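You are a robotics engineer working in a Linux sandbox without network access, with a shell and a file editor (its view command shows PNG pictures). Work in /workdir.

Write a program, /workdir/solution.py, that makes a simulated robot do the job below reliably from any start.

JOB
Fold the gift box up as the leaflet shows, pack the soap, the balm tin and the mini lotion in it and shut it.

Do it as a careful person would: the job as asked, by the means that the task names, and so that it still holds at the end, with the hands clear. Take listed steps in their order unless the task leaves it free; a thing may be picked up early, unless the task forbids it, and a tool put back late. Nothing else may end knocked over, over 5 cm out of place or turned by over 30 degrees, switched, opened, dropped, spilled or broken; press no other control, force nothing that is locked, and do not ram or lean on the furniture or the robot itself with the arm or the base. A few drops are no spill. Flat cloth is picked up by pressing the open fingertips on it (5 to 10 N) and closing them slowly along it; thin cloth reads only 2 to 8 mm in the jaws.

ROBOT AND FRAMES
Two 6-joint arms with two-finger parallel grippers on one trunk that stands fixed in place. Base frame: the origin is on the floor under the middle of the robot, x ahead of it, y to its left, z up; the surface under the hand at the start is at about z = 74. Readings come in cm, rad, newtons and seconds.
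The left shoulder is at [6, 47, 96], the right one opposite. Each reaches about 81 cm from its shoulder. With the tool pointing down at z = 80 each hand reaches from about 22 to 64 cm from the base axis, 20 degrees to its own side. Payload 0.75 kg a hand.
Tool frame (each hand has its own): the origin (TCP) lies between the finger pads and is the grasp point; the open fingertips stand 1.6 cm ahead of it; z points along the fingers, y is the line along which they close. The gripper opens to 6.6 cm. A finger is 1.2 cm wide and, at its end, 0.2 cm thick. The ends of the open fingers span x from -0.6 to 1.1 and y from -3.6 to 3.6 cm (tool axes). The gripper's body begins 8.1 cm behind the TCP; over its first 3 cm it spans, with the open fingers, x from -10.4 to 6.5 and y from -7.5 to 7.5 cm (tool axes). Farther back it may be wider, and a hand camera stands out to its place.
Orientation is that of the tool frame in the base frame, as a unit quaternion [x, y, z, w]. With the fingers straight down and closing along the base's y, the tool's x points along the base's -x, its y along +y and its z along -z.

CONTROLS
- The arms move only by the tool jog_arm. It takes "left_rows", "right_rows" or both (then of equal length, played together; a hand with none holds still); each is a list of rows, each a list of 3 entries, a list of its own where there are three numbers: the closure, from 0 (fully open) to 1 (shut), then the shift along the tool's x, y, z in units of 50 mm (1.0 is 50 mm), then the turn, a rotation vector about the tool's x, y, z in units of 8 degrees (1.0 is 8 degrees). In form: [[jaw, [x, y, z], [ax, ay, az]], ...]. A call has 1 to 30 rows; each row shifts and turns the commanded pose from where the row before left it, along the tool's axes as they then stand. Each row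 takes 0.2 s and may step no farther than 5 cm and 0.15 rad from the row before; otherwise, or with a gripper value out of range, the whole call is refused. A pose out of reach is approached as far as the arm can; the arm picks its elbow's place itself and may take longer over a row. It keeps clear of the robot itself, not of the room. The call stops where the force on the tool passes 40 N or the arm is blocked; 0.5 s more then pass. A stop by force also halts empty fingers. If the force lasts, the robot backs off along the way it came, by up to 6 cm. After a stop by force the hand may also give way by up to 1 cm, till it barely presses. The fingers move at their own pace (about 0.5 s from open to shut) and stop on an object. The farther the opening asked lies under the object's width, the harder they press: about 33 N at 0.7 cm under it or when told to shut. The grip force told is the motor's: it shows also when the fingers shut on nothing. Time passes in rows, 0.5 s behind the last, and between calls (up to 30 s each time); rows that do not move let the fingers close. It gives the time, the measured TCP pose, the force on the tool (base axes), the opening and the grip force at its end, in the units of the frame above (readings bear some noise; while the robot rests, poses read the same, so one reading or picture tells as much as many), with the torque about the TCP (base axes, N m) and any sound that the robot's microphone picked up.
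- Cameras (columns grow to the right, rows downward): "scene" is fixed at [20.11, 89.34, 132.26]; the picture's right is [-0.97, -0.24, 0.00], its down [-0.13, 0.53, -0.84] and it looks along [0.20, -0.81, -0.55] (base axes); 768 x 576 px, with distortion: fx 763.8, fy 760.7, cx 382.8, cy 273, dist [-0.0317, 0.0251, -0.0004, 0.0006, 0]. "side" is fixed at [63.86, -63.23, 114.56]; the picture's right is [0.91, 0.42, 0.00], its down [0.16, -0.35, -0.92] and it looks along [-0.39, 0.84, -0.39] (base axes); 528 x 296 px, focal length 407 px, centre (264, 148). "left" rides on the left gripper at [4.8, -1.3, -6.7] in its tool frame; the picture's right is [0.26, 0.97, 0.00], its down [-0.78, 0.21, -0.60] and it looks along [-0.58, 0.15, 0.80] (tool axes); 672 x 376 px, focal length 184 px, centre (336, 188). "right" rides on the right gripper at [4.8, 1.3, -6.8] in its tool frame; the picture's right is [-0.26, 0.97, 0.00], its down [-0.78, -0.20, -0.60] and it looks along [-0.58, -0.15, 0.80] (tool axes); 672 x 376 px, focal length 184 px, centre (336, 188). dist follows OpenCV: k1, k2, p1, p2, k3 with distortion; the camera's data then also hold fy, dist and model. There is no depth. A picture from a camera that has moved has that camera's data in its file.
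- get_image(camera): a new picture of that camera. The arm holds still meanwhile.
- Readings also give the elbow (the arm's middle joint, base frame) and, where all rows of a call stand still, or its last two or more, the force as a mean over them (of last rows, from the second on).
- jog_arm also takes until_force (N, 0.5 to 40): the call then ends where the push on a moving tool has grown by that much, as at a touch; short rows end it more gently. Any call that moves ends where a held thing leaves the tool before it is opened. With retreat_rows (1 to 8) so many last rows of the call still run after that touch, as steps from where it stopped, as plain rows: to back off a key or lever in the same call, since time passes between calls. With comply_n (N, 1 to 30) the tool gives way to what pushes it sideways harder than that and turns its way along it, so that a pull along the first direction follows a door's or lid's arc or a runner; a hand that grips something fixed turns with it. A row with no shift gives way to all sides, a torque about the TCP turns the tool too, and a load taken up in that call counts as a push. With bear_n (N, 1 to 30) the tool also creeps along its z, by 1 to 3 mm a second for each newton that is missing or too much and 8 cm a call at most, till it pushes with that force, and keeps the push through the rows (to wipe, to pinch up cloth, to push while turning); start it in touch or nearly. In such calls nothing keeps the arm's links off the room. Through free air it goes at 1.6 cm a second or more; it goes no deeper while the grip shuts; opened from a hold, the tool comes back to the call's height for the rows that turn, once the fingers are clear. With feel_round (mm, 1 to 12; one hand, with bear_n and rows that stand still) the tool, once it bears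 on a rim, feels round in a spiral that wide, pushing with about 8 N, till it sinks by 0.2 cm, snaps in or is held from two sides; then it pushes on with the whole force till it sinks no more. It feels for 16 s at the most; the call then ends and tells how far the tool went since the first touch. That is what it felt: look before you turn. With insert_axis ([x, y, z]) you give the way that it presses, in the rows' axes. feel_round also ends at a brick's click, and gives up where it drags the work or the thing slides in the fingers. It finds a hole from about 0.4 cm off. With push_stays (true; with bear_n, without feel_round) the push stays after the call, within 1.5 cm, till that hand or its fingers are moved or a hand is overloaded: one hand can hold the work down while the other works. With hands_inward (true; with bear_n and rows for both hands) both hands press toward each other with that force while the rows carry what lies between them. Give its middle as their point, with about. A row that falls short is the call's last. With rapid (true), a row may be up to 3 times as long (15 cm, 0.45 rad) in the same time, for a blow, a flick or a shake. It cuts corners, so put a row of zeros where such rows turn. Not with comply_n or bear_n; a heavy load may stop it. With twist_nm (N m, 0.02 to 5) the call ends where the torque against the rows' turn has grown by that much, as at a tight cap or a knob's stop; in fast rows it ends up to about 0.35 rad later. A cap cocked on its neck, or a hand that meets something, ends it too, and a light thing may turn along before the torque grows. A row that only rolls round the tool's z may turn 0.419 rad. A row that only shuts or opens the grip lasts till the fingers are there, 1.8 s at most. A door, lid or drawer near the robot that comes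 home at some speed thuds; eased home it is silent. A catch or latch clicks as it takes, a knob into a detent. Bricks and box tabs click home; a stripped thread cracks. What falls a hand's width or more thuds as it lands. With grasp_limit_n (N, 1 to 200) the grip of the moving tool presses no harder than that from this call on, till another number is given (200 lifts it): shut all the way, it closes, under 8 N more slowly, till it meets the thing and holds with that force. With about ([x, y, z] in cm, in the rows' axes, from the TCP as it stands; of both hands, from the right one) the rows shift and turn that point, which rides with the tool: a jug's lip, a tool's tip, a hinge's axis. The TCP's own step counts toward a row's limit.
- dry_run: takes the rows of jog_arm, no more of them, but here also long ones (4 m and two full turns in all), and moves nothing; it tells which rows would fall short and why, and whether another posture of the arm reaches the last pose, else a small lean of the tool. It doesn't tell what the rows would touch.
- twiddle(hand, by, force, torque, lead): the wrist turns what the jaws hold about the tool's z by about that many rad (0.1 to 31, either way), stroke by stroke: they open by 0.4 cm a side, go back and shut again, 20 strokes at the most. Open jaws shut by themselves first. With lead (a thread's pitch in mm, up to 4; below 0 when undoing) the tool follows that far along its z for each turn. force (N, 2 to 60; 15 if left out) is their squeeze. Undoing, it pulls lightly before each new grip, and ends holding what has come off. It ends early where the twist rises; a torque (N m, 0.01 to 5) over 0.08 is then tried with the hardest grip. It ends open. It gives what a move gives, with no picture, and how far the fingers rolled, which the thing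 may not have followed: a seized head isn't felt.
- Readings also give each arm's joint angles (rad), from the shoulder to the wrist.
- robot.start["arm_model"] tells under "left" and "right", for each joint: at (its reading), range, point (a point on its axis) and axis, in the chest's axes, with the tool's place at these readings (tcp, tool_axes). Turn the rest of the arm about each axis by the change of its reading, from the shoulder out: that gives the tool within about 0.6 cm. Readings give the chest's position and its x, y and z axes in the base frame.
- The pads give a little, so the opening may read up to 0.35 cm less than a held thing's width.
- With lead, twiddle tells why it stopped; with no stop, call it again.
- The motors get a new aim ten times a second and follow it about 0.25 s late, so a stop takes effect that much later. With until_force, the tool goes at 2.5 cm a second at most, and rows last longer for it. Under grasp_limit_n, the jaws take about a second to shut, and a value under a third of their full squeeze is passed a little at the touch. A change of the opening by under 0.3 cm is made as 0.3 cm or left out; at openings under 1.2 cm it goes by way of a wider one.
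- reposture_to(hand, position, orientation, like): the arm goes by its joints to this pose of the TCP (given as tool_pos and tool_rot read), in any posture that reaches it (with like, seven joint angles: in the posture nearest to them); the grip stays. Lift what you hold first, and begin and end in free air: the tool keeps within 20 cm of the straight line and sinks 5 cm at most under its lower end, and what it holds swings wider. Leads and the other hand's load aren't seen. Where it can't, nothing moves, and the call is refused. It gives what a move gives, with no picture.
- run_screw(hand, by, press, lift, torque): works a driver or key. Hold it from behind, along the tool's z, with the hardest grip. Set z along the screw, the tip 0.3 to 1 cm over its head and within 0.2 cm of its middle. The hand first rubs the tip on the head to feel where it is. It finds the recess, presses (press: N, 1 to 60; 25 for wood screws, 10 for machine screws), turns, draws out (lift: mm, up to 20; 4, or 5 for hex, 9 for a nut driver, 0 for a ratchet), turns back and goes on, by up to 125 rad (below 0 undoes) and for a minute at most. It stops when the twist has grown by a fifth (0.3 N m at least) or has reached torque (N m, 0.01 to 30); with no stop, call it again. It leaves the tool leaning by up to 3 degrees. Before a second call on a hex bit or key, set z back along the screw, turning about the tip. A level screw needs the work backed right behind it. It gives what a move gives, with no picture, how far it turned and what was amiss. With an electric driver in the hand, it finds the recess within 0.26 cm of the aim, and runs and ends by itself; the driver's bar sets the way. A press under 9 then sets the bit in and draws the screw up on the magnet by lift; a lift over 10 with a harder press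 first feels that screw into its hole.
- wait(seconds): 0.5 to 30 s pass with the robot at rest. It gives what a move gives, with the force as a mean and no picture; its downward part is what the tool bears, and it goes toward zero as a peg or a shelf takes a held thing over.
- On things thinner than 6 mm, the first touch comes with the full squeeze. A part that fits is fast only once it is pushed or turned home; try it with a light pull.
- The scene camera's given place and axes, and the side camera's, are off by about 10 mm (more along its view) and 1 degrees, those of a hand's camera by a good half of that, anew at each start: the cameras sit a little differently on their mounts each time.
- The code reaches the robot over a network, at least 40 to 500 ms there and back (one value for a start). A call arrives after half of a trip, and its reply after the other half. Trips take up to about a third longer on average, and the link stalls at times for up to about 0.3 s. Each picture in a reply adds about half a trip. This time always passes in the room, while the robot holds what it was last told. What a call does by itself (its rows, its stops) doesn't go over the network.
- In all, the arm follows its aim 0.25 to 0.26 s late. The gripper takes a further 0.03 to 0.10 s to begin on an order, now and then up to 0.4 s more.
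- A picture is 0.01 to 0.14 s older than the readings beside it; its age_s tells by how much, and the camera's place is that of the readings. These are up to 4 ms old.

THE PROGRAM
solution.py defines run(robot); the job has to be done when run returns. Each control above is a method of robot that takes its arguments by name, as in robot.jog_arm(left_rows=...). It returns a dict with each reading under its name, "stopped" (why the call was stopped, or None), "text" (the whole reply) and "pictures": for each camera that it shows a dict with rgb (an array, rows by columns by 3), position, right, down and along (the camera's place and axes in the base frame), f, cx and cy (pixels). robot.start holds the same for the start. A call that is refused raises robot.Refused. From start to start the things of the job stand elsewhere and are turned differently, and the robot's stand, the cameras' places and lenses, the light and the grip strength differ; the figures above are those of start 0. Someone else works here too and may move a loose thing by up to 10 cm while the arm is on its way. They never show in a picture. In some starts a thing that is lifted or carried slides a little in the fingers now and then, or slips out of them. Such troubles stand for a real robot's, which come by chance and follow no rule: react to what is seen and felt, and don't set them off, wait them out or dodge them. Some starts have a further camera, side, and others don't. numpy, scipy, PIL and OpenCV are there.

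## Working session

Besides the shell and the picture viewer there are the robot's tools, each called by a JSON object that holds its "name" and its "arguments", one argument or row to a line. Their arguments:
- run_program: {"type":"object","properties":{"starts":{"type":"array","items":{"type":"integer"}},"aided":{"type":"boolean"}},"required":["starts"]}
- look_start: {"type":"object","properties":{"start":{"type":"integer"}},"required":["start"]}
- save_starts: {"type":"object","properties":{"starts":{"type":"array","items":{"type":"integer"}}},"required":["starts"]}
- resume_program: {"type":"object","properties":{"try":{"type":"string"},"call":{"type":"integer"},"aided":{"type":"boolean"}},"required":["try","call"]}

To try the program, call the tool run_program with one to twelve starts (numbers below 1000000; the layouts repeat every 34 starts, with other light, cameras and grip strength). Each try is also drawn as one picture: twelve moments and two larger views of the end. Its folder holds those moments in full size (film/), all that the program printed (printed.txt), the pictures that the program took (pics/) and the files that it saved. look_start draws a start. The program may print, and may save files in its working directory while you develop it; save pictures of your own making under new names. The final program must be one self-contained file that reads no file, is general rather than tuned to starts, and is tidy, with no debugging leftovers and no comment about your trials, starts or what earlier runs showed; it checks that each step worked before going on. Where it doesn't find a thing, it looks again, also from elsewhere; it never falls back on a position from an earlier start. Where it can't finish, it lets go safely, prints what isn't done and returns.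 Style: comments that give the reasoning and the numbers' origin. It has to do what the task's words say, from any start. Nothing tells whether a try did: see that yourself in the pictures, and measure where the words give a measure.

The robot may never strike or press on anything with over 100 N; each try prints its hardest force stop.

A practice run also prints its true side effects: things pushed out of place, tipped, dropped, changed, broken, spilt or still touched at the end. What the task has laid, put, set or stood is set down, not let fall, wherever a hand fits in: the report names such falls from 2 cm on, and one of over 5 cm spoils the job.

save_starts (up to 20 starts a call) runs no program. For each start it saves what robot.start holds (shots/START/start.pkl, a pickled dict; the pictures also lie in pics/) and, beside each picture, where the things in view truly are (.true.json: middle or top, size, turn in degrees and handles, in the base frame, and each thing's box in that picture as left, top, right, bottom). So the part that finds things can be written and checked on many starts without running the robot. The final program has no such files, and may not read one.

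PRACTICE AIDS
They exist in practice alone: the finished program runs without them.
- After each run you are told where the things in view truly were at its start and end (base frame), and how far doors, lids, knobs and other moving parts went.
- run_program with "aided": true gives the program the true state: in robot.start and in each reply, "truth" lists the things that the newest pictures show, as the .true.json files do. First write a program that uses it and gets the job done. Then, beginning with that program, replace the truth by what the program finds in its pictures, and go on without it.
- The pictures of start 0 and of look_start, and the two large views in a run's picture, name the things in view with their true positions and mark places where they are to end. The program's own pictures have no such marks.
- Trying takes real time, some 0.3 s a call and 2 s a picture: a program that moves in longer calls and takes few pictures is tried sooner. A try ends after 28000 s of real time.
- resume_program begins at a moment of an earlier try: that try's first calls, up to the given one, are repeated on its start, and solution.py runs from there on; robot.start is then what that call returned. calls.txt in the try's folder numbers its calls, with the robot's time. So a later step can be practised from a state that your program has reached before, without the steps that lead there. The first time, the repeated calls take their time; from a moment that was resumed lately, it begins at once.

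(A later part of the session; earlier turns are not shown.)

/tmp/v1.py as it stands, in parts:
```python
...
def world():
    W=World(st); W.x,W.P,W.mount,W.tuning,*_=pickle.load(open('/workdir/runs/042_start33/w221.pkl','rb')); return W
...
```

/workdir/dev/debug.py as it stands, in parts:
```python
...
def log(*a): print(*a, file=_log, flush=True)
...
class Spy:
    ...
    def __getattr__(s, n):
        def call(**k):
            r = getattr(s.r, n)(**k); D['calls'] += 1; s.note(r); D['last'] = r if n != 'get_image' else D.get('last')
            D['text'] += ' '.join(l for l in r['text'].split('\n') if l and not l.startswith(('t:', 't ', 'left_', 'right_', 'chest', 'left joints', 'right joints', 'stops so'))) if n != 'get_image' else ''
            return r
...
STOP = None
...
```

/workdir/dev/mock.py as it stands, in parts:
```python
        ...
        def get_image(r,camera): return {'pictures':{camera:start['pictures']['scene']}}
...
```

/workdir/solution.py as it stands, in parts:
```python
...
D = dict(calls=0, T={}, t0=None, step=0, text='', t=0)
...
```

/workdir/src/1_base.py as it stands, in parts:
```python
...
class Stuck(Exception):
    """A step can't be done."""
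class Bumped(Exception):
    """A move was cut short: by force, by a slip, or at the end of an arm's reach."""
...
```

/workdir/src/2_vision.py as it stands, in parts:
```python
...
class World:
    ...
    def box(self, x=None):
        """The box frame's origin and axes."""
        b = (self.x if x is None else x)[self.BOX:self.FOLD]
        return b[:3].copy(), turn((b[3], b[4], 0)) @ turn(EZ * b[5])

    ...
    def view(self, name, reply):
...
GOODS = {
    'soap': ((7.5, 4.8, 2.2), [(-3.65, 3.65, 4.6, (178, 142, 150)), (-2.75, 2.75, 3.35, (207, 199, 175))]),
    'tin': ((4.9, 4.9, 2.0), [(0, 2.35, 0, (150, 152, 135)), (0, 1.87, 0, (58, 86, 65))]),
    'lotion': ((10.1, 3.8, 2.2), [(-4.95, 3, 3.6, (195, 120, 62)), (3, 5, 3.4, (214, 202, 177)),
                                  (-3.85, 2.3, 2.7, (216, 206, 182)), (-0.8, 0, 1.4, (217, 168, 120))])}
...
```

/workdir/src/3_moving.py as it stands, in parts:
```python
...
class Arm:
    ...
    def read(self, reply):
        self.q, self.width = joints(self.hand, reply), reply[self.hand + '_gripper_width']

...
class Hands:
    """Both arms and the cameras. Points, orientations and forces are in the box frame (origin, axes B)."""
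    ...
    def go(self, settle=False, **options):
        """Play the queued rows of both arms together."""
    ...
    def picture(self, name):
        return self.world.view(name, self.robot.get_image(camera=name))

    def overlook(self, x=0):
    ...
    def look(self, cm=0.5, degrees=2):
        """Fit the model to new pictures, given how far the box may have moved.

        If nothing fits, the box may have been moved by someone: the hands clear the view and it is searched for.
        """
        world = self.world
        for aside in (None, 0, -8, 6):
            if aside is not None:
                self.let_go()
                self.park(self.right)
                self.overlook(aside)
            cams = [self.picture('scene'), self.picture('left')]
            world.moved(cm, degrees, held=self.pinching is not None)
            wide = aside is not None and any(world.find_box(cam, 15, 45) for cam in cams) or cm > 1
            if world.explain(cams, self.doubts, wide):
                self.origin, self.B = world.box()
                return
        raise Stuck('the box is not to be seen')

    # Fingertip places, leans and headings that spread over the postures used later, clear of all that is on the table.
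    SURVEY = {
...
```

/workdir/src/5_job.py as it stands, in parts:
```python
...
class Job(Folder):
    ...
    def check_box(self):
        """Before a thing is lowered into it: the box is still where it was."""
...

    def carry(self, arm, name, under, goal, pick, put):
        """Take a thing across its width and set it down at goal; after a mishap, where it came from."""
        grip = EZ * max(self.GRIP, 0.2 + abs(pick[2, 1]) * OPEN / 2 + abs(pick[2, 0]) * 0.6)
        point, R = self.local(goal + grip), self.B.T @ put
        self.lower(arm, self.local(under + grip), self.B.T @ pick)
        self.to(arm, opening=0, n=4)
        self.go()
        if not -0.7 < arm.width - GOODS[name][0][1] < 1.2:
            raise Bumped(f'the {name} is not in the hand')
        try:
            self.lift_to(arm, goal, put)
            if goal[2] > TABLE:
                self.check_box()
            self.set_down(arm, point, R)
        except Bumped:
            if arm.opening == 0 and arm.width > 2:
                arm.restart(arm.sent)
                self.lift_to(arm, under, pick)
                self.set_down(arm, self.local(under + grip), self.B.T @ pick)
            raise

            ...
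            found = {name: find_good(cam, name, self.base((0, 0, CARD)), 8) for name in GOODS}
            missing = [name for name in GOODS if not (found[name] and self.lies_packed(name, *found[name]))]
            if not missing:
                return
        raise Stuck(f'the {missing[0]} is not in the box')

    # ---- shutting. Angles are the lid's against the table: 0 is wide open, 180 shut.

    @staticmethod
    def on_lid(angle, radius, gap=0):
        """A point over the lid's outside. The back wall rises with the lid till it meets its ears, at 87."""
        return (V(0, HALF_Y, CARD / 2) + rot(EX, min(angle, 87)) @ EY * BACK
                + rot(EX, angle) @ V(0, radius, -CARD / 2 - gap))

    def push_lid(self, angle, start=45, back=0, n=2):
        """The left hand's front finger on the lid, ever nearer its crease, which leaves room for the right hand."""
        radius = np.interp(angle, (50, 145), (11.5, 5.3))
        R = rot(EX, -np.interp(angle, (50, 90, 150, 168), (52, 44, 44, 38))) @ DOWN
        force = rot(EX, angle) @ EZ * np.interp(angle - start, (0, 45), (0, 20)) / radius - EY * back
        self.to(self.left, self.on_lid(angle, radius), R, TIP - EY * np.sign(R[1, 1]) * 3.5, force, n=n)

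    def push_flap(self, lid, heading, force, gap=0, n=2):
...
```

```bash
cd /workdir; dev/ls runs/067_start127 330 376 | cut -c1-230; cat > dev/x_slip.py <<'E'
_to0=Hands.to; _n=[0]
def _to(s,arm,point=None,R=None,*a,**k):
    _to0(s,arm,point,R,*a,**k)
    if sys._getframe(1).f_code.co_name=='swing' and s.STEPS[D['step']]=='crease_front':
        _n[0]+=1
        if _n[0]==3:
            s.go(); _to0(s,arm,opening=0.9,n=3); s.go(); _to0(s,arm,opening=0,n=3); s.go()
Hands.to=_to
E
dev/mk runs/064_start127/w153.pkl dev/x_slip.py stop=raise_back
```

```text
#330 FIND tin left span 1.2 z 74.3 44.0,17.3,74.3 yaw -8 | 43.9,17.4,75.3 yaw -36.0 T0
-- #330 t=738 pack lotion
#332 sweep<locate r -8.0,-23.8,20.9 e -0.2,0.3,-0.1 F -3,-3,-1 | -0.2,0.1,-0.7 bw=39 f=59  
#333 FIND lotion right span 26 z 74.8 48.9,-8.7,74.8 yaw 48 | 48.9,-8.9,75.9 yaw -42.0 T0
#336 sweep<bare_spot r -6.3,-18.7,21.4 e -0.0,-0.4,0.4 F -6,-4,-2 | -0.2,0.1,-0.7 bw=39 f=59  
#338 sweep<bare_spot r -6.2,-18.0,20.8 e 0.1,0.3,-0.2 F 5,5,-0 | -0.2,0.1,-0.7 bw=39 f=59  
#342 FIND lotion right span 1.2 z 74.8 49.1,-8.9,74.8 yaw 48 | 48.9,-8.9,75.9 yaw -42.0 T0
#345 carry<advance r 2.6,-27.7,1.3 e -0.1,0.1,-0.2 F 2,1,8 w3.60 | -0.2,0.1,-0.7 bw=39 f=59  
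#346 lift_to<carry r -8.6,-12.8,4.7 e -0.6,0.3,-0.3 F -5,-3,1 w0.00 | -0.2,0.1,-0.7 bw=39? f=59 stopped in row 7 (right hand): the held thing left the tool; the commanded pose is now the mea
#347 let_go<pack_good l -1.5,24.1,23.9 e 0.1,-0.1,-0.0 F 1,-1,-0 | -0.2,0.1,-0.7 bw=39? f=59  
#348 let_go<pack_good l -1.5,24.1,23.9 e 0.1,-0.1,-0.0 F 2,-1,0 | -0.2,0.1,-0.7 bw=39? f=59  
#349 let_go<pack_good r -8.4,-12.5,5.0 e 0.2,0.3,0.3 F 3,2,-3 w1.52 | -0.2,0.1,-0.7 bw=39? f=59  
#350 let_go<pack_good r -8.4,-12.5,13.2 e 0.2,0.3,1.2 F 0,1,-1 w2.56 | -0.2,0.1,-0.7 bw=39? f=59  
#353 LOOK SLSLSL at 39.4,17.3,14.8 bw=40 f=59  | -0.1,0.0,-0.8 bw=39? f=59 iw=100 wt=79
#355 sweep<locate r -7.7,-23.7,21.7 e 0.1,0.4,0.7 F 4,4,1 | -0.1,0.0,-0.8 bw=39 f=59  
#356 FIND lotion right span 26 z 74.8 none | 37.1,0.7,75.1 yaw -28.0 T0
#356 FIND lotion right span 26 z 74.0 none | 37.1,0.7,75.1 yaw -28.0 T0
#357 sweep<locate r -7.8,-24.2,21.0 e -0.0,-0.1,0.0 F -3,-3,0 | -0.1,0.0,-0.8 bw=39 f=59  
#358 FIND lotion right span 26 z 74.8 37.2,0.4,74.8 yaw 62 | 37.1,0.7,75.1 yaw -28.0 T0
#362 FIND lotion left span 1.2 z 74.0 37.1,0.7,74.0 yaw 63 | 37.1,0.7,75.1 yaw -28.0 T0
#365 carry<advance l -6.5,-15.2,0.4 e -0.1,0.2,-0.3 F -3,6,4 w3.58 | -0.1,0.0,-0.8 bw=39 f=59?  
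#367 lift_to<carry l 0.9,3.5,6.9 e 0.4,-0.2,0.0 F 2,-3,-2 w3.58 | -0.1,0.0,-0.8 bw=39 f=59?  
#372 set_down<carry l 0.6,3.7,1.0 e 0.1,-0.0,0.1 F -0,1,5 w3.58 | -0.2,0.1,-0.7 bw=39 f=59?  
#373 set_down<carry l 0.2,3.5,10.0 e -0.3,-0.2,-0.0 F 1,1,-2 w4.48 | -0.2,0.1,-0.7 bw=39 f=59?  
#374 FIND lotion left span 1.2 z 74.3 39.2,21.1,74.3 yaw 196 | 39.1,21.3,75.4 yaw 105.0 T0
#375 pack<run l -0.4,1.7,13.8 e -0.4,-0.3,-0.2 F 0,1,-2 | -0.2,0.1,-0.7 bw=39 f=59?  
#376 FIND soap left span 8 z 74.3 36.8,14.8,74.3 yaw 10 | 36.8,14.9,75.4 yaw 11.0 T0
```

{"name": "resume_program", "arguments": {
  "try": "064_start127",
  "call": 153,
  "aided": true
}}

```text
start 127: the program ran to its end; ended at 483 s after 58 calls; force stops 0; side effects: none; picture: runs/068_start127/film.png
truly, at the start (base frame, cm): gift box middle [48.7, 18.5, 74.1], turned -21.0 degrees; soap middle [63.5, -19.7, 75.9], turned -121.0 degrees; gift box inside top [48.7, 18.7, 74.3], turned -21.0 degrees; balm tin middle [55.8, -15.2, 75.8], turned -137.0 degrees; mini lotion middle [49.4, -9.1, 75.9], turned -42.0 degrees; parts board middle [56.4, -14.4, 74.4], turned -127.0 degrees; gift box left front ear middle [34.9, 13.7, 74.1], turned to -0.0 degrees (shut 90.0, open 0.0); gift box left side middle [38.3, 22.5, 74.1], turned to 0.0 degrees (shut 90.0, open 0.0); gift box inner wall middle [43.3, 4.8, 74.1], turned to 0.0 degrees (shut 90.0, open 0.0); gift box front wall middle [45.3, 9.8, 74.1], turned to -0.0 degrees (shut 90.0, open 0.0); gift box left back ear middle [41.7, 31.2, 74.1], turned to 0.0 degrees (shut 90.0, open 0.0); gift box wall top middle [44.3, 7.3, 74.1], turned to -0.0 degrees (shut 90.0, open 0.0); gift box back wall middle [52.0, 27.2, 74.1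], turned to -0.0 degrees (shut 90.0, open 0.0); gift box right front ear middle [55.5, 5.7, 74.1], turned to -0.0 degrees (shut 90.0, open 0.0); gift box left lid wing middle [46.0, 39.3, 74.1], turned to 0.0 degrees (shut 90.0, open 0.0); gift box right side middle [59.0, 14.5, 74.1], turned to 0.0 degrees (shut 90.0, open 0.0)
truly, at the end (base frame, cm): gift box middle [39.1, 12.3, 74.2], turned 13.0 degrees; soap middle [63.5, -19.7, 75.9], turned -121.0 degrees; gift box inside top [39.0, 12.5, 74.3], turned 13.0 degrees; balm tin middle [55.8, -15.2, 75.8], turned -137.0 degrees; mini lotion middle [49.4, -9.1, 75.9], turned -42.0 degrees; gift box left front ear middle [35.0, 4.6, 76.6], turned to 89.6 degrees (shut 90.0, open 0.0); gift box wall top middle [40.6, 5.9, 79.0], turned to 80.8 degrees (shut 90.0, open 0.0); gift box inner wall middle [40.5, 6.2, 76.7], turned to 98.2 degrees (shut 90.0, open 0.0); gift box front wall middle [40.7, 5.6, 76.6], turned to 89.5 degrees (shut 90.0, open 0.0); gift box left side middle [30.6, 10.3, 76.6], turned to 88.8 degrees (shut 90.0, open 0.0); gift box left back ear middle [31.7, 17.5, 76.6], turned to 86.4 degrees (shut 90.0, open 0.0); gift box right side middle [47.6, 14.3, 76.6], turned to 88.8 degrees (shut 90.0, open 0.0); gift box right back ear middle [43.4, 20.2, 76.6], turned to 86.5 degrees (shut 90.0, open 0.0); gift box back wall middle [36.9, 21.4, 74.2], turned to -0.1 degrees (shut 90.0, open 0.0); gift box lid middle [34.9, 29.9, 74.2], turned to 0.2 degrees (shut 90.0, open 0.0); gift box left lid wing middle [25.1, 27.9, 74.2], turned to 0.2 degrees (shut 90.0, open 0.0)
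truly, parts that move: gift box left front ear turns from 90 (shut) to 0 (open) degrees: -0 at the start, -0 to 90 on the way, 89.6 at the end; gift box left side turns from 90 (shut) to 0 (open) degrees: 0 at the start, 0 to 90.1 on the way, 88.8 at the end; gift box inner wall turns from 90 (shut) to 0 (open) degrees: 0 at the start, -1.2 to 109.3 on the way, 98.2 at the end; gift box front wall turns from 90 (shut) to 0 (open) degrees: -0 at the start, -2.6 to 90.1 on the way, 89.5 at the end; gift box left back ear turns from 90 (shut) to 0 (open) degrees: 0 at the start, 0 to 86.6 on the way, 86.4 at the end; gift box wall top turns from 90 (shut) to 0 (open) degrees: -0 at the start, -1.9 to 97.3 on the way, 80.8 at the end; gift box back wall turns from 90 (shut) to 0 (open) degrees: -0 at the start, -1.3 to 0.6 on the way, -0.1 at the end; gift box right front ear turns from 90 (shut) to 0 (open) degrees: -0 at the start, -0 to 90 on the way, 89.6 at the end
finished
```

```bash
cd /workdir; r=$(dev/L); dev/ls $r | cut -c1-200
```

```text
== #153 t=342 crease_front
-- #153 t=342 try: the front wall does not stay folded
#158 pinch<act2 l -8.5,-0.4,2.1 e 0.4,-0.4,0.2 F 1,-2,1 w0.18 | 0.0,0.2,-0.2  
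#159 slide<act2 l -9.0,-0.0,2.1 e -0.1,-0.0,0.2 F -3,0,3 w0.18 | -0.4,0.5,1.0  
#162 hold<act2 r 5.4,-15.4,0.1 e -0.1,-0.1,-0.1 F -6,-8,21 w0.00 | -0.3,0.5,0.0  
#163 _to<swing l -9.1,-1.0,4.3 e -0.2,0.1,0.1 F -0,0,-2 w0.18 | -0.5,0.4,1.0 T8 fw=6  
#164 _to<swing l -9.1,-1.0,4.3 e -0.2,0.0,0.1 F 0,-0,-2 w0.96 | -0.5,0.5,1.0  
#165 _to<swing l -9.1,-1.0,4.3 e -0.2,-0.0,0.1 F -1,1,0 w0.20 | -0.5,0.5,1.0  
#166 swing<act2 l -8.9,-5.9,7.3 e 0.0,0.8,0.0 F -4,7,2 w0.20 | -0.2,-1.8,0.0 T48 fw=46  
#168 swing<act2 l -9.1,-1.8,5.3 e -0.2,0.6,-0.3 F 3,-1,-2 w0.20 | -0.3,0.4,0.0 T11 fw=11  
#169 act2<crease_front r 5.5,-17.9,10.6 e 0.0,0.1,-0.4 F 4,4,-2 w0.00 | -0.3,0.1,-1.0 T11 fw=18  
#170 swing<act2 l -8.9,-0.6,2.4 e -0.0,-0.6,0.5 F -1,-3,7 w0.28 | -0.3,-0.0,-3.0 fw=19  
#171 act2<crease_front l -9.0,-0.4,2.4 e -0.1,-0.4,0.5 F -1,-2,10 w0.18 r -6.0,-27.2,13.7 e 0.3,0.1,-0.3 F 2,3,-1 w0.00 | -0.4,0.3,-2.0 fw=19  
#172 slide<act2 l -8.1,-0.0,2.4 e 0.8,-0.0,0.5 F 0,5,10 w0.18 | 0.2,1.3,1.0 fw=19  
#173 act2<crease_front l -8.9,0.2,8.9 e 0.0,0.2,-0.1 F 1,-1,-2 w3.28 | 0.2,1.3,1.0 fw=19  
#175 LOOK SLSLSL at 38.8,13.7,14.2 fw=18  | -0.1,0.0,-0.2 fw=19 ns=85
-- #175 t=396 try: the front wall does not stay folded
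#179 pinch<act2 l -8.6,-0.2,2.0 e 0.3,-0.2,0.1 F -0,1,1 w0.18 | -0.1,0.0,-0.2 fw=19  
#180 slide<act2 l -8.7,-0.2,2.2 e 0.2,-0.2,0.3 F 2,-2,-4 w0.18 | -0.1,-0.0,0.0 T1 fw=19  
#183 hold<act2 r 5.5,-15.3,0.1 e 0.0,-0.0,-0.2 F -0,-3,18 w0.00 | -0.2,-0.0,0.0 fw=-3  
#184 swing<act2 l -9.1,-6.8,7.4 e -0.2,-0.1,0.1 F 0,3,2 w0.18 | -0.3,-4.9,1.0 T73 fw=71  
#186 swing<act2 l -9.1,-2.5,5.6 e -0.2,-0.1,0.0 F 3,-4,-2 w0.18 | -0.5,-1.3,1.0 T35 fw=34  
#187 act2<crease_front r 5.3,-17.9,10.5 e -0.2,0.1,-0.5 F 4,3,-1 w0.00 | -0.4,-1.2,0.0 T35 fw=35  
#188 swing<act2 l -8.8,-0.1,2.0 e 0.1,-0.1,0.1 F 0,0,2 w0.26 | -0.3,-0.1,-1.0 fw=35  
#189 act2<crease_front l -8.9,-0.1,1.9 e 0.0,-0.1,0.0 F -0,-1,4 w0.18 r -6.5,-27.2,13.7 e -0.2,0.0,-0.3 F 2,2,-1 w0.00 | -0.3,-0.1,0.0 fw=35  
#190 slide<act2 l -8.7,0.0,1.9 e 0.2,0.0,0.0 F -0,4,4 w0.18 | -0.2,0.2,0.0 fw=35  
#191 act2<crease_front l -9.0,0.1,8.9 e -0.1,0.1,-0.1 F -0,1,-1 w3.28 | -0.1,0.1,0.0 fw=35  
#193 LOOK SLSLSL at 38.5,12.6,13.2 fw=34  | -0.1,-0.0,-0.2 fw=35 ns=85
== #193 t=440 roll_front
-- #193 t=440 try: the front wall does not lock
#196 hold<roll_strip l -0.3,4.4,0.1 e 0.2,0.1,-0.2 F -2,7,24 w0.00 | -0.1,-0.0,-0.2 fw=35  
#200 roll_strip<act2 r -2.7,-5.0,1.7 e -0.2,-0.1,-0.1 F -4,3,2 w2.84 | 0.0,-0.1,-0.2 iw=62 wt=97  
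#201 seat_tabs<act2 r -2.6,-6.8,2.2 e -0.1,-0.3,-0.2 F -1,0,0 w0.84 | 0.0,-0.2,0.8 iw=109 wt=71  
#202 seat_tabs<act2 r -2.6,-6.8,2.3 e -0.1,-0.3,-0.1 F 3,3,-0 w0.86 | 0.0,-0.2,0.8 iw=109 wt=71  
#205 seat_tabs<act2 l 6.2,-6.3,5.1 e -0.1,-0.1,0.0 F 2,-0,16 w0.00 | 0.0,-0.0,-0.2 T1 iw=106 wt=74  
#206 seat_tabs<act2 l 6.2,-6.3,5.0 e -0.1,-0.1,-0.1 F -1,2,24 w0.00 | -0.1,-0.1,0.8 T1 heard: click, click 
#207 seat_tabs<act2 l 9.0,-0.1,9.8 e 0.0,-0.1,-0.2 F 5,-5,-2 w0.00 | 0.0,-0.1,-0.2  
#208 seat_tabs<act2 r -5.4,-6.4,8.8 e 0.0,0.2,-0.2 F 2,3,-3 w2.64 | 0.1,-0.1,-0.2  
#211 LOOK SLSLSL at 38.8,12.5,13.7  | -0.2,-0.0,-0.7 wt=81
FINISHED t=482 -0.2,-0.0,-0.7 wt=81
```

```bash
cd /workdir; python3 - <<'E'
p='src/3_moving.py'; s=open(p).read()
s=s.replace("""        return self.world.view(name, self.robot.get_image(camera=name))
""","""        reply = self.robot.get_image(camera=name)
        for arm in self.arms:
            arm.read(reply)
        return self.world.view(name, reply)
""")
s=s.replace("""        world = self.world
        for aside in (None, 0, -8, 6):""","""        world, holding = self.world, self.pinching or any(arm.force.any() for arm in self.arms)
        for aside in (None, 0, -8, 6):""")
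s=s.replace("""                self.origin, self.B = world.box()
                return
        raise Stuck('the box is not to be seen')""","""                self.origin, self.B = world.box()
                if holding and aside is not None:
                    raise Bumped('the hands had to let go')
                return
        raise Stuck('the box is not to be seen')""")
open(p,'w').write(s)
p='src/5_job.py'; s=open(p).read()
s=s.replace("""        if not -0.7 < arm.width - GOODS[name][0][1] < 1.2:
            raise Bumped(f'the {name} is not in the hand')
        try:""","""        self.check_grip(arm, name)
        try:""")
s=s.replace("""                self.check_box()
            self.set_down""","""                self.check_box()
            self.check_grip(arm, name)
            self.set_down""")
s=s.replace("""    def carry(self""","""    @staticmethod
    def check_grip(arm, name):
        if not -0.7 < arm.width - GOODS[name][0][1] < 1.2:
            raise Bumped(f'the {name} is not in the hand')

    def carry(self""")
open(p,'w').write(s)
E
python3 - <<'E'
import re
p='/workdir/dev/debug.py'; s=open(p).read()
s=s.replace("D['last'] = r if n != 'get_image' else D.get('last')","D['last'] = r")
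open(p,'w').write(s)
E
cat > dev/sum <<'E'
#!/bin/bash
# sum RUNPREFIX: what was not plain sailing
cd /workdir; for r in runs/$1*; do echo "## $r"; awk '/^-- /{k=$0; sub(/^-- #[0-9]+ t=[0-9]+ /,"",k); if(k==p)print substr($0,1,70); p=k} /^STOP|^FINI|BUMP|OFF|stopped in|thud|!.* at /{s=$0; sub(/\|.*(stopped in|heard|BUMP)/,"| &",s); if($0~/BUMP/){i=index($0,"BUMP"); print substr($0,1,60),substr($0,i,90)} else {sub(/ \|.*/,""); print substr($0,1,150)}}' $r/log.txt; done
E
chmod +x dev/sum; dev/sum 064; dev/mk
```

```text
## runs/064_start102
-- #47 t=76 try: the blank does not slide into reach
-- #56 t=89 try: the blank does not slide into reach
-- #65 t=101 try: the blank does not slide into reach
-- #74 t=112 try: the blank does not slide into reach
-- #83 t=124 try: the blank does not slide into reach
STOPPED place_blank Stuck('the blank does not slide into reach') ['place_blank:1042', 'place:1035', '_repeat:1837', 'repeat:945']
## runs/064_start106
-- #80 t=187 try: the near side does not stay folded
#96 LOOK Sl!SLSL at 41.0,19.3,9.3 ns=73 
#101 LOOK Sl!SLSL at 41.2,19.3,8.7 ns=85 OFF nfe+11
#115 LOOK SLSLSL at 41.1,19.2,8.8 fbe=88 OFF nfe+11
#124 LOOK SLSLSL at 41.1,19.3,8.9 nbe=89 OFF nfe+11
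#196 LOOK s!LSLSL at 41.6,13.4,4.9 bw=45 
#210 LOOK SLSLSL at 43.5,12.6,13.9 gw=93 OFF gw+6
#222 LOOK SLSLSL at 43.4,12.7,14.9 nw=86 OFF f-4
FINISHED t=1058 -0.1,0.2,0.2 bw=88 fbe=90 ffe=90? fs=89 gw=88 f=88 fw=90? iw=98? l=92 nbe=90 nfe=90? ns=89 nw=88 wt=81
## runs/064_start108
-- #47 t=90 try: the blank does not slide into reach
-- #67 t=126 try: the far side does not stay folded
#84 LOOK Sl!SLSL at 40.4,20.2,7.3 fs=65 
#89 LOOK SLSLSL at 40.2,20.2,8.1 fs=86 OFF fbe+11
#98 LOOK Sl!Sl!Sl! at 40.8,20.1,6.8 ns=9 OFF fbe+11
#105 LOOK Sl!SLSL at 41.0,20.0,5.7 ns=68 
#110 LOOK Sl!SLSL at 41.3,19.9,5.2 ns=86 OFF fbe+11 nfe+20
#123 LOOK SLSLSL at 41.3,20.1,4.8 fbe=89 OFF nfe+21
#132 LOOK SLSLSL at 41.4,20.1,4.9 nbe=88 OFF nfe+20
#187 LOOK SLSLSL at 38.7,12.7,14.3 fw=91 OFF wt-6 iw+6
#194 LOOK SLSLSL at 41.7,12.9,5.2 fw=90 wt=80 iw=100 fs=89 ffe=90 fbe=89 ns=89 nfe=90 nbe=88 OFF wt-6 iw+5
#204 LOOK s!LSLSL at 42.0,12.9,5.2 bw=44 OFF wt-6 iw+5
#208 LOOK SLSLSL at 43.0,12.9,14.1 fw=90 wt=80 iw=100 bw=42 fs=89 ffe=90 fbe=89 ns=89 nfe=90 nbe=87 OFF wt-6 iw+5
#219 LOOK SLSLSL at 43.0,13.1,13.6 gw=88 OFF wt-5 iw+4
#231 LOOK SLSLSL at 43.0,13.3,14.1 nw=87 OFF wt-5 iw+4
#235 LOOK SLSLSL at 40.8,13.6,4.7 fw=90 wt=80 iw=100 bw=43 l=-3 f=-7 fs=89 ffe=90 fbe=88 gw=87 ns=89 nfe=90 nbe=87 nw=87 OFF wt-5 iw+4
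#245 LOOK SLSLSL at 40.5,13.9,5.1 f=61 OFF wt-5 iw+4
#249 LOOK SLSLSL at 39.3,17.4,14.9 fw=90 wt=80 iw=100 bw=40 f=60 fs=89 ffe=90 fbe=88 gw=87 ns=89 nfe=90 nbe=87 nw=88 OFF wt-5 iw+4
#253 LOOK SLSLSL at 39.3,17.3,14.7 fw=90 wt=80 iw=100 bw=41 f=60 fs=89 ffe=90 fbe=88 gw=86 ns=89 nfe=90 nbe=87 nw=88 OFF iw+5
#366 lift_to<carry r 3.0,-25.5,5.0 e 10.6,-11.8,0.0 F 2,1,-0 BUMPED stopped in row 5 (right hand): the held thing left the tool; the commanded pose is 
#373 LOOK SLSLSL at 39.4,17.1,14.6 fw=91 wt=80 iw=100 bw=41 f=60 fs=89 ffe=90 fbe=89 gw=86 ns=89 nfe=90 nbe=88 nw=88 OFF iw+5
#416 LOOK SLSLSL at 39.4,17.1,14.7 fw=91 wt=80 iw=100 bw=40 f=60 fs=89 ffe=90 fbe=89 gw=86 ns=89 nfe=90 nbe=88 nw=88 OFF iw+5
#437 LOOK SLSLSL at 39.5,17.0,14.6 bw=82 l=92 OFF iw+5 bw-6
FINISHED t=1051 -0.1,0.1,-0.6 bw=88 fbe=90 ffe=90? fs=89 gw=88 f=87 fw=89? iw=95? l=93 nbe=90 nfe=90? ns=89 nw=88 wt=84
## runs/064_start119
-- #47 t=75 try: the blank does not slide into reach
#75 LOOK Sl!SLSL at 41.4,20.8,5.0 fs=64 
#96 LOOK Sl!SLSL at 42.0,20.6,3.8 ns=64 
#101 LOOK Sl!SLSl! at 42.2,20.6,3.0 ns=87 
#195 LOOK s!LSLSL at 41.4,13.4,5.1 bw=45 
#378 LOOK SLSLSL at 39.4,16.4,14.1 bw=88 l=92 OFF wt-12
FINISHED t=801 -0.2,-0.0,-0.1 bw=87 fbe=89 ffe=90? fs=90 gw=88 f=88 fw=89? iw=88? l=92 nbe=89 nfe=90? ns=90 nw=88 wt=92
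## runs/064_start121
-- #47 t=86 try: the blank does not slide into reach
#75 LOOK Sl!SLSL at 41.0,19.8,8.6 fs=63 
#89 LOOK Sl!Sl!Sl! at 40.9,19.8,9.4 ns=4 
-- #89 t=182 try: the near side does not stay folded
#98 LOOK Sl!Sl!Sl! at 41.3,19.8,8.9 ns=8 
#105 LOOK Sl!SLSL at 41.5,19.8,8.3 ns=67 
#204 LOOK s!LSLSL at 41.6,13.1,5.1 bw=45 
#412 LOOK SLSLSL at 39.2,16.9,14.4 bw=90 l=91 OFF iw+4
FINISHED t=954 -0.2,0.0,0.6 bw=88 fbe=90 ffe=90? fs=89 gw=88 f=86 fw=89? iw=96? l=93 nbe=90 nfe=90? ns=89 nw=88 wt=83
## runs/064_start127
-- #49 t=82 try: the blank does not slide into reach
-- #71 t=116 try: the far side does not stay folded
#86 LOOK Sl!SLSL at 40.6,19.9,6.0 fs=68 
#100 LOOK Sl!Sl!Sl! at 40.6,19.9,6.4 ns=8 
#107 LOOK Sl!SLSL at 40.8,19.8,6.0 ns=64 
#171 LOOK SLSLSl! at 39.6,13.5,13.2 fw=16 OFF ns+17
-- #171 t=383 try: the front wall does not stay folded
#186 LOOK SLSLSL at 42.7,13.8,0.4 fw=8 OFF ns+49
-- #186 t=407 try: the front wall does not stay folded
#201 LOOK SLSLSL at 41.7,13.6,-0.8 fw=8 OFF ns+49
STOPPED crease_front Stuck('the front wall does not stay folded') ['crease_front:1228', 'fold:949', '_repeat:1837', 'repeat:945']
```

{"name": "run_program", "arguments": {
  "starts": [136,138,141,143,144,145,146,147,149,150],
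  "aided": true
}}

```text
start 136: the program crashed; ended at 4 s after 3 calls; force stops 0; side effects: none; picture: runs/069_start136/film.png
truly, at the start (base frame, cm): gift box middle [37.6, 21.3, 74.1], turned 46.0 degrees; soap middle [49.8, -13.6, 75.9], turned -100.0 degrees; gift box inside top [37.5, 21.4, 74.3], turned 46.0 degrees; balm tin middle [41.1, -12.2, 75.8], turned -116.0 degrees; mini lotion middle [32.9, -8.8, 75.9], turned -21.0 degrees; parts board middle [41.4, -11.2, 74.4], turned -106.0 degrees; gift box front wall middle [44.4, 14.8, 74.1], turned to -0.0 degrees (shut 90.0, open 0.0); gift box left side middle [30.0, 13.3, 74.1], turned to 0.0 degrees (shut 90.0, open 0.0); gift box back wall middle [30.9, 27.7, 74.1], turned to -0.0 degrees (shut 90.0, open 0.0); gift box wall top middle [46.3, 12.9, 74.1], turned to -0.0 degrees (shut 90.0, open 0.0); gift box right side middle [45.2, 29.3, 74.1], turned to 0.0 degrees (shut 90.0, open 0.0); gift box left front ear middle [36.9, 6.7, 74.1], turned to -0.0 degrees (shut 90.0, open 0.0); gift box left back ear middle [23.3, 19.7, 74.1], turned to 0.0 degrees (shut 90.0, open 0.0); gift box inner wall middle [48.3, 11.1, 74.1], turned to 0.0 degrees (shut 90.0, open 0.0); gift box right front ear middle [52.1, 22.7, 74.1], turned to -0.0 degrees (shut 90.0, open 0.0); gift box right back ear middle [38.5, 35.7, 74.1], turned to 0.0 degrees (shut 90.0, open 0.0)
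truly, at the end (base frame, cm): gift box middle [37.6, 21.3, 74.1], turned 46.0 degrees; soap middle [49.8, -13.6, 75.9], turned -100.0 degrees; gift box inside top [37.5, 21.4, 74.3], turned 46.0 degrees; balm tin middle [41.1, -12.2, 75.8], turned -116.0 degrees; mini lotion middle [32.9, -8.8, 75.9], turned -21.0 degrees; gift box right lid wing middle [31.2, 41.2, 74.1], turned to 0.0 degrees (shut 90.0, open 0.0); gift box right back ear middle [38.5, 35.7, 74.1], turned to 0.0 degrees (shut 90.0, open 0.0); gift box lid middle [24.5, 33.8, 74.1], turned to -0.0 degrees (shut 90.0, open 0.0); gift box back wall middle [30.9, 27.7, 74.1], turned to -0.0 degrees (shut 90.0, open 0.0); parts board middle [41.4, -11.2, 74.4], turned -106.0 degrees; gift box lid flap middle [18.5, 39.5, 74.1], turned to 0.0 degrees (shut 90.0, open 0.0); gift box right side middle [45.2, 29.3, 74.1], turned to 0.0 degrees (shut 90.0, open 0.0); gift box left lid wing middle [17.4, 26.7, 74.1], turned to 0.0 degrees (shut 90.0, open 0.0); gift box left back ear middle [23.3, 19.7, 74.1], turned to 0.0 degrees (shut 90.0, open 0.0); gift box right front ear middle [52.1, 22.7, 74.1], turned to -0.0 degrees (shut 90.0, open 0.0); gift box left side middle [30.0, 13.3, 74.1], turned to 0.0 degrees (shut 90.0, open 0.0)
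truly, parts that move: gift box front wall turns from 90 (shut) to 0 (open) degrees: -0 at the start, -0 to -0 on the way, -0 at the end; gift box left side turns from 90 (shut) to 0 (open) degrees: 0 at the start, 0 to 0 on the way, 0 at the end; gift box back wall turns from 90 (shut) to 0 (open) degrees: -0 at the start, -0 to -0 on the way, -0 at the end; gift box wall top turns from 90 (shut) to 0 (open) degrees: -0 at the start, -0 to -0 on the way, -0 at the end; gift box right side turns from 90 (shut) to 0 (open) degrees: 0 at the start, 0 to 0 on the way, 0 at the end; gift box left front ear turns from 90 (shut) to 0 (open) degrees: -0 at the start, -0 to -0 on the way, -0 at the end; gift box left back ear turns from 90 (shut) to 0 (open) degrees: 0 at the start, 0 to 0 on the way, 0 at the end; gift box inner wall turns from 90 (shut) to 0 (open) degrees: 0 at the start, 0 to 0 on the way, 0 at the end
Traceback (most recent call last):
  File "solution.py", line 1878, in run
    getattr(job, step)()
    ~~~~~~~~~~~~~~~~~~^^
  File "solution.py", line 922, in survey
    cam = self.picture(first)
  File "solution.py", line 1858, in _pic
    cam = _pic0(s, name)
  File "solution.py", line 866, in picture
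    arm.read(reply)
    ~~~~~~~~^^^^^^^
  File "solution.py", line 653, in read
    self.q, self.width = joints(self.hand, reply), reply[self.hand + '_gripper_width']
                         ~~~~~~^^^^^^^^^^^^^^^^^^
  File "solution.py", line 100, in joints
    return V(*reply[hand + '_joint angles'])[[0, 1, 3, 4, 5, 6]] * JOINT_SIGNS[hand]
              ~~~~~^^^^^^^^^^^^^^^^^^^^^^^^
KeyError: 'left_joint angles'

start 138: the program crashed; ended at 4 s after 3 calls; force stops 0; side effects: none; picture: runs/069_start138/film.png
truly, at the start (base frame, cm): gift box middle [41.6, 24.6, 74.1], turned -5.0 degrees; soap middle [49.9, -2.8, 75.9], turned -28.0 degrees; gift box inside top [41.6, 24.8, 74.3], turned -5.0 degrees; balm tin middle [45.8, -10.7, 75.8], turned -44.0 degrees; mini lotion middle [40.0, -17.4, 75.9], turned 51.0 degrees; parts board middle [45.0, -10.1, 74.4], turned -34.0 degrees; gift box front wall middle [40.8, 15.3, 74.1], turned to -0.0 degrees (shut 90.0, open 0.0); gift box left side middle [30.6, 25.6, 74.1], turned to 0.0 degrees (shut 90.0, open 0.0); gift box left front ear middle [29.7, 16.2, 74.1], turned to -0.0 degrees (shut 90.0, open 0.0); gift box wall top middle [40.5, 12.6, 74.1], turned to -0.0 degrees (shut 90.0, open 0.0); gift box inner wall middle [40.2, 9.9, 74.1], turned to 0.0 degrees (shut 90.0, open 0.0); gift box back wall middle [42.5, 33.9, 74.1], turned to -0.0 degrees (shut 90.0, open 0.0); gift box left back ear middle [31.5, 34.9, 74.1], turned to 0.0 degrees (shut 90.0, open 0.0); gift box right side middle [52.6, 23.6, 74.1], turned to 0.0 degrees (shut 90.0, open 0.0); gift box right front ear middle [51.7, 14.1, 74.1], turned to -0.0 degrees (shut 90.0, open 0.0); gift box right back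 ear middle [53.5, 32.8, 74.1], turned to 0.0 degrees (shut 90.0, open 0.0)
truly, at the end (base frame, cm): gift box middle [41.6, 24.6, 74.1], turned -5.0 degrees; soap middle [49.9, -2.8, 75.9], turned -28.0 degrees; gift box inside top [41.6, 24.8, 74.3], turned -5.0 degrees; balm tin middle [45.8, -10.7, 75.8], turned -44.0 degrees; mini lotion middle [40.0, -17.4, 75.9], turned 51.0 degrees; gift box left lid wing middle [33.4, 43.9, 74.1], turned to 0.0 degrees (shut 90.0, open 0.0); gift box left back ear middle [31.5, 34.9, 74.1], turned to 0.0 degrees (shut 90.0, open 0.0); gift box lid middle [43.3, 42.6, 74.1], turned to 0.0 degrees (shut 90.0, open 0.0); gift box back wall middle [42.5, 33.9, 74.1], turned to -0.0 degrees (shut 90.0, open 0.0); gift box left side middle [30.6, 25.6, 74.1], turned to 0.0 degrees (shut 90.0, open 0.0); gift box lid flap middle [44.1, 50.9, 74.1], turned to 0.0 degrees (shut 90.0, open 0.0); parts board middle [45.0, -10.1, 74.4], turned -34.0 degrees; gift box right lid wing middle [53.3, 42.0, 74.1], turned to 0.0 degrees (shut 90.0, open 0.0); gift box right back ear middle [53.5, 32.8, 74.1], turned to 0.0 degrees (shut 90.0, open 0.0); gift box left front ear middle [29.7, 16.2, 74.1], turned to -0.0 degrees (shut 90.0, open 0.0); gift box right side middle [52.6, 23.6, 74.1], turned to 0.0 degrees (shut 90.0, open 0.0)
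truly, parts that move: gift box front wall turns from 90 (shut) to 0 (open) degrees: -0 at the start, -0 to -0 on the way, -0 at the end; gift box left side turns from 90 (shut) to 0 (open) degrees: 0 at the start, 0 to 0 on the way, 0 at the end; gift box left front ear turns from 90 (shut) to 0 (open) degrees: -0 at the start, -0 to -0 on the way, -0 at the end; gift box wall top turns from 90 (shut) to 0 (open) degrees: -0 at the start, -0 to -0 on the way, -0 at the end; gift box inner wall turns from 90 (shut) to 0 (open) degrees: 0 at the start, 0 to 0 on the way, 0 at the end; gift box back wall turns from 90 (shut) to 0 (open) degrees: -0 at the start, -0 to -0 on the way, -0 at the end; gift box left back ear turns from 90 (shut) to 0 (open) degrees: 0 at the start, 0 to 0 on the way, 0 at the end; gift box right side turns from 90 (shut) to 0 (open) degrees: 0 at the start, 0 to 0 on the way, 0 at the end
Traceback (most recent call last):
  File "solution.py", line 1878, in run
    getattr(job, step)()
    ~~~~~~~~~~~~~~~~~~^^
  File "solution.py", line 922, in survey
    cam = self.picture(first)
  File "solution.py", line 1858, in _pic
    cam = _pic0(s, name)
  File "solution.py", line 866, in picture
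    arm.read(reply)
    ~~~~~~~~^^^^^^^
  File "solution.py", line 653, in read
    self.q, self.width = joints(self.hand, reply), reply[self.hand + '_gripper_width']
                         ~~~~~~^^^^^^^^^^^^^^^^^^
  File "solution.py", line 100, in joints
    return V(*reply[hand + '_joint angles'])[[0, 1, 3, 4, 5, 6]] * JOINT_SIGNS[hand]
              ~~~~~^^^^^^^^^^^^^^^^^^^^^^^^
KeyError: 'left_joint angles'

start 141: the program crashed; ended at 4 s after 3 calls; force stops 0; side effects: none; picture: runs/069_start141/film.png
truly, at the start (base frame, cm): gift box middle [42.9, 4.1, 74.1], turned 6.0 degrees; soap middle [50.8, -34.2, 75.9], turned -166.0 degrees; gift box inside top [42.8, 4.3, 74.3], turned 6.0 degrees; balm tin middle [48.5, -25.7, 75.8], turned 178.0 degrees; mini lotion middle [48.3, -16.8, 75.9], turned -87.0 degrees; gift box left side middle [31.9, 2.9, 74.1], turned to 0.0 degrees (shut 90.0, open 0.0); gift box left back ear middle [30.9, 12.1, 74.1], turned to 0.0 degrees (shut 90.0, open 0.0); gift box left front ear middle [32.9, -6.5, 74.1], turned to -0.0 degrees (shut 90.0, open 0.0); parts board middle [49.5, -25.5, 74.4], turned -172.0 degrees; gift box back wall middle [41.8, 13.4, 74.1], turned to -0.0 degrees (shut 90.0, open 0.0); gift box front wall middle [43.9, -5.1, 74.1], turned to -0.0 degrees (shut 90.0, open 0.0); gift box wall top middle [44.2, -7.9, 74.1], turned to -0.0 degrees (shut 90.0, open 0.0); gift box inner wall middle [44.5, -10.5, 74.1], turned to 0.0 degrees (shut 90.0, open 0.0); gift box left lid wing middle [30.9, 21.3, 74.1], turned to 0.0 degrees (shut 90.0, open 0.0); gift box right side middle [53.9, 5.4, 74.1], turned to 0.0 degrees (shut 90.0, open 0.0); gift box lid middle [40.9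, 22.1, 74.1], turned to -0.0 degrees (shut 90.0, open 0.0)
truly, at the end (base frame, cm): gift box middle [42.9, 4.1, 74.1], turned 6.0 degrees; soap middle [50.8, -34.2, 75.9], turned -166.0 degrees; gift box inside top [42.8, 4.3, 74.3], turned 6.0 degrees; balm tin middle [48.5, -25.7, 75.8], turned 178.0 degrees; mini lotion middle [48.3, -16.8, 75.9], turned -87.0 degrees; gift box lid flap middle [39.9, 30.4, 74.1], turned to 0.0 degrees (shut 90.0, open 0.0); gift box left front ear middle [32.9, -6.5, 74.1], turned to -0.0 degrees (shut 90.0, open 0.0); gift box inner wall middle [44.5, -10.5, 74.1], turned to 0.0 degrees (shut 90.0, open 0.0); parts board middle [49.5, -25.5, 74.4], turned -172.0 degrees; gift box wall top middle [44.2, -7.9, 74.1], turned to -0.0 degrees (shut 90.0, open 0.0); gift box left lid wing middle [30.9, 21.3, 74.1], turned to 0.0 degrees (shut 90.0, open 0.0); gift box front wall middle [43.9, -5.1, 74.1], turned to -0.0 degrees (shut 90.0, open 0.0); gift box lid middle [40.9, 22.1, 74.1], turned to -0.0 degrees (shut 90.0, open 0.0); gift box left side middle [31.9, 2.9, 74.1], turned to 0.0 degrees (shut 90.0, open 0.0); gift box right lid wing middle [50.8, 23.5, 74.1], turned to 0.0 degrees (shut 90.0, open 0.0); gift box left back ear middle [30.9, 12.1, 74.1], turned to 0.0 degrees (shut 90.0, open 0.0)
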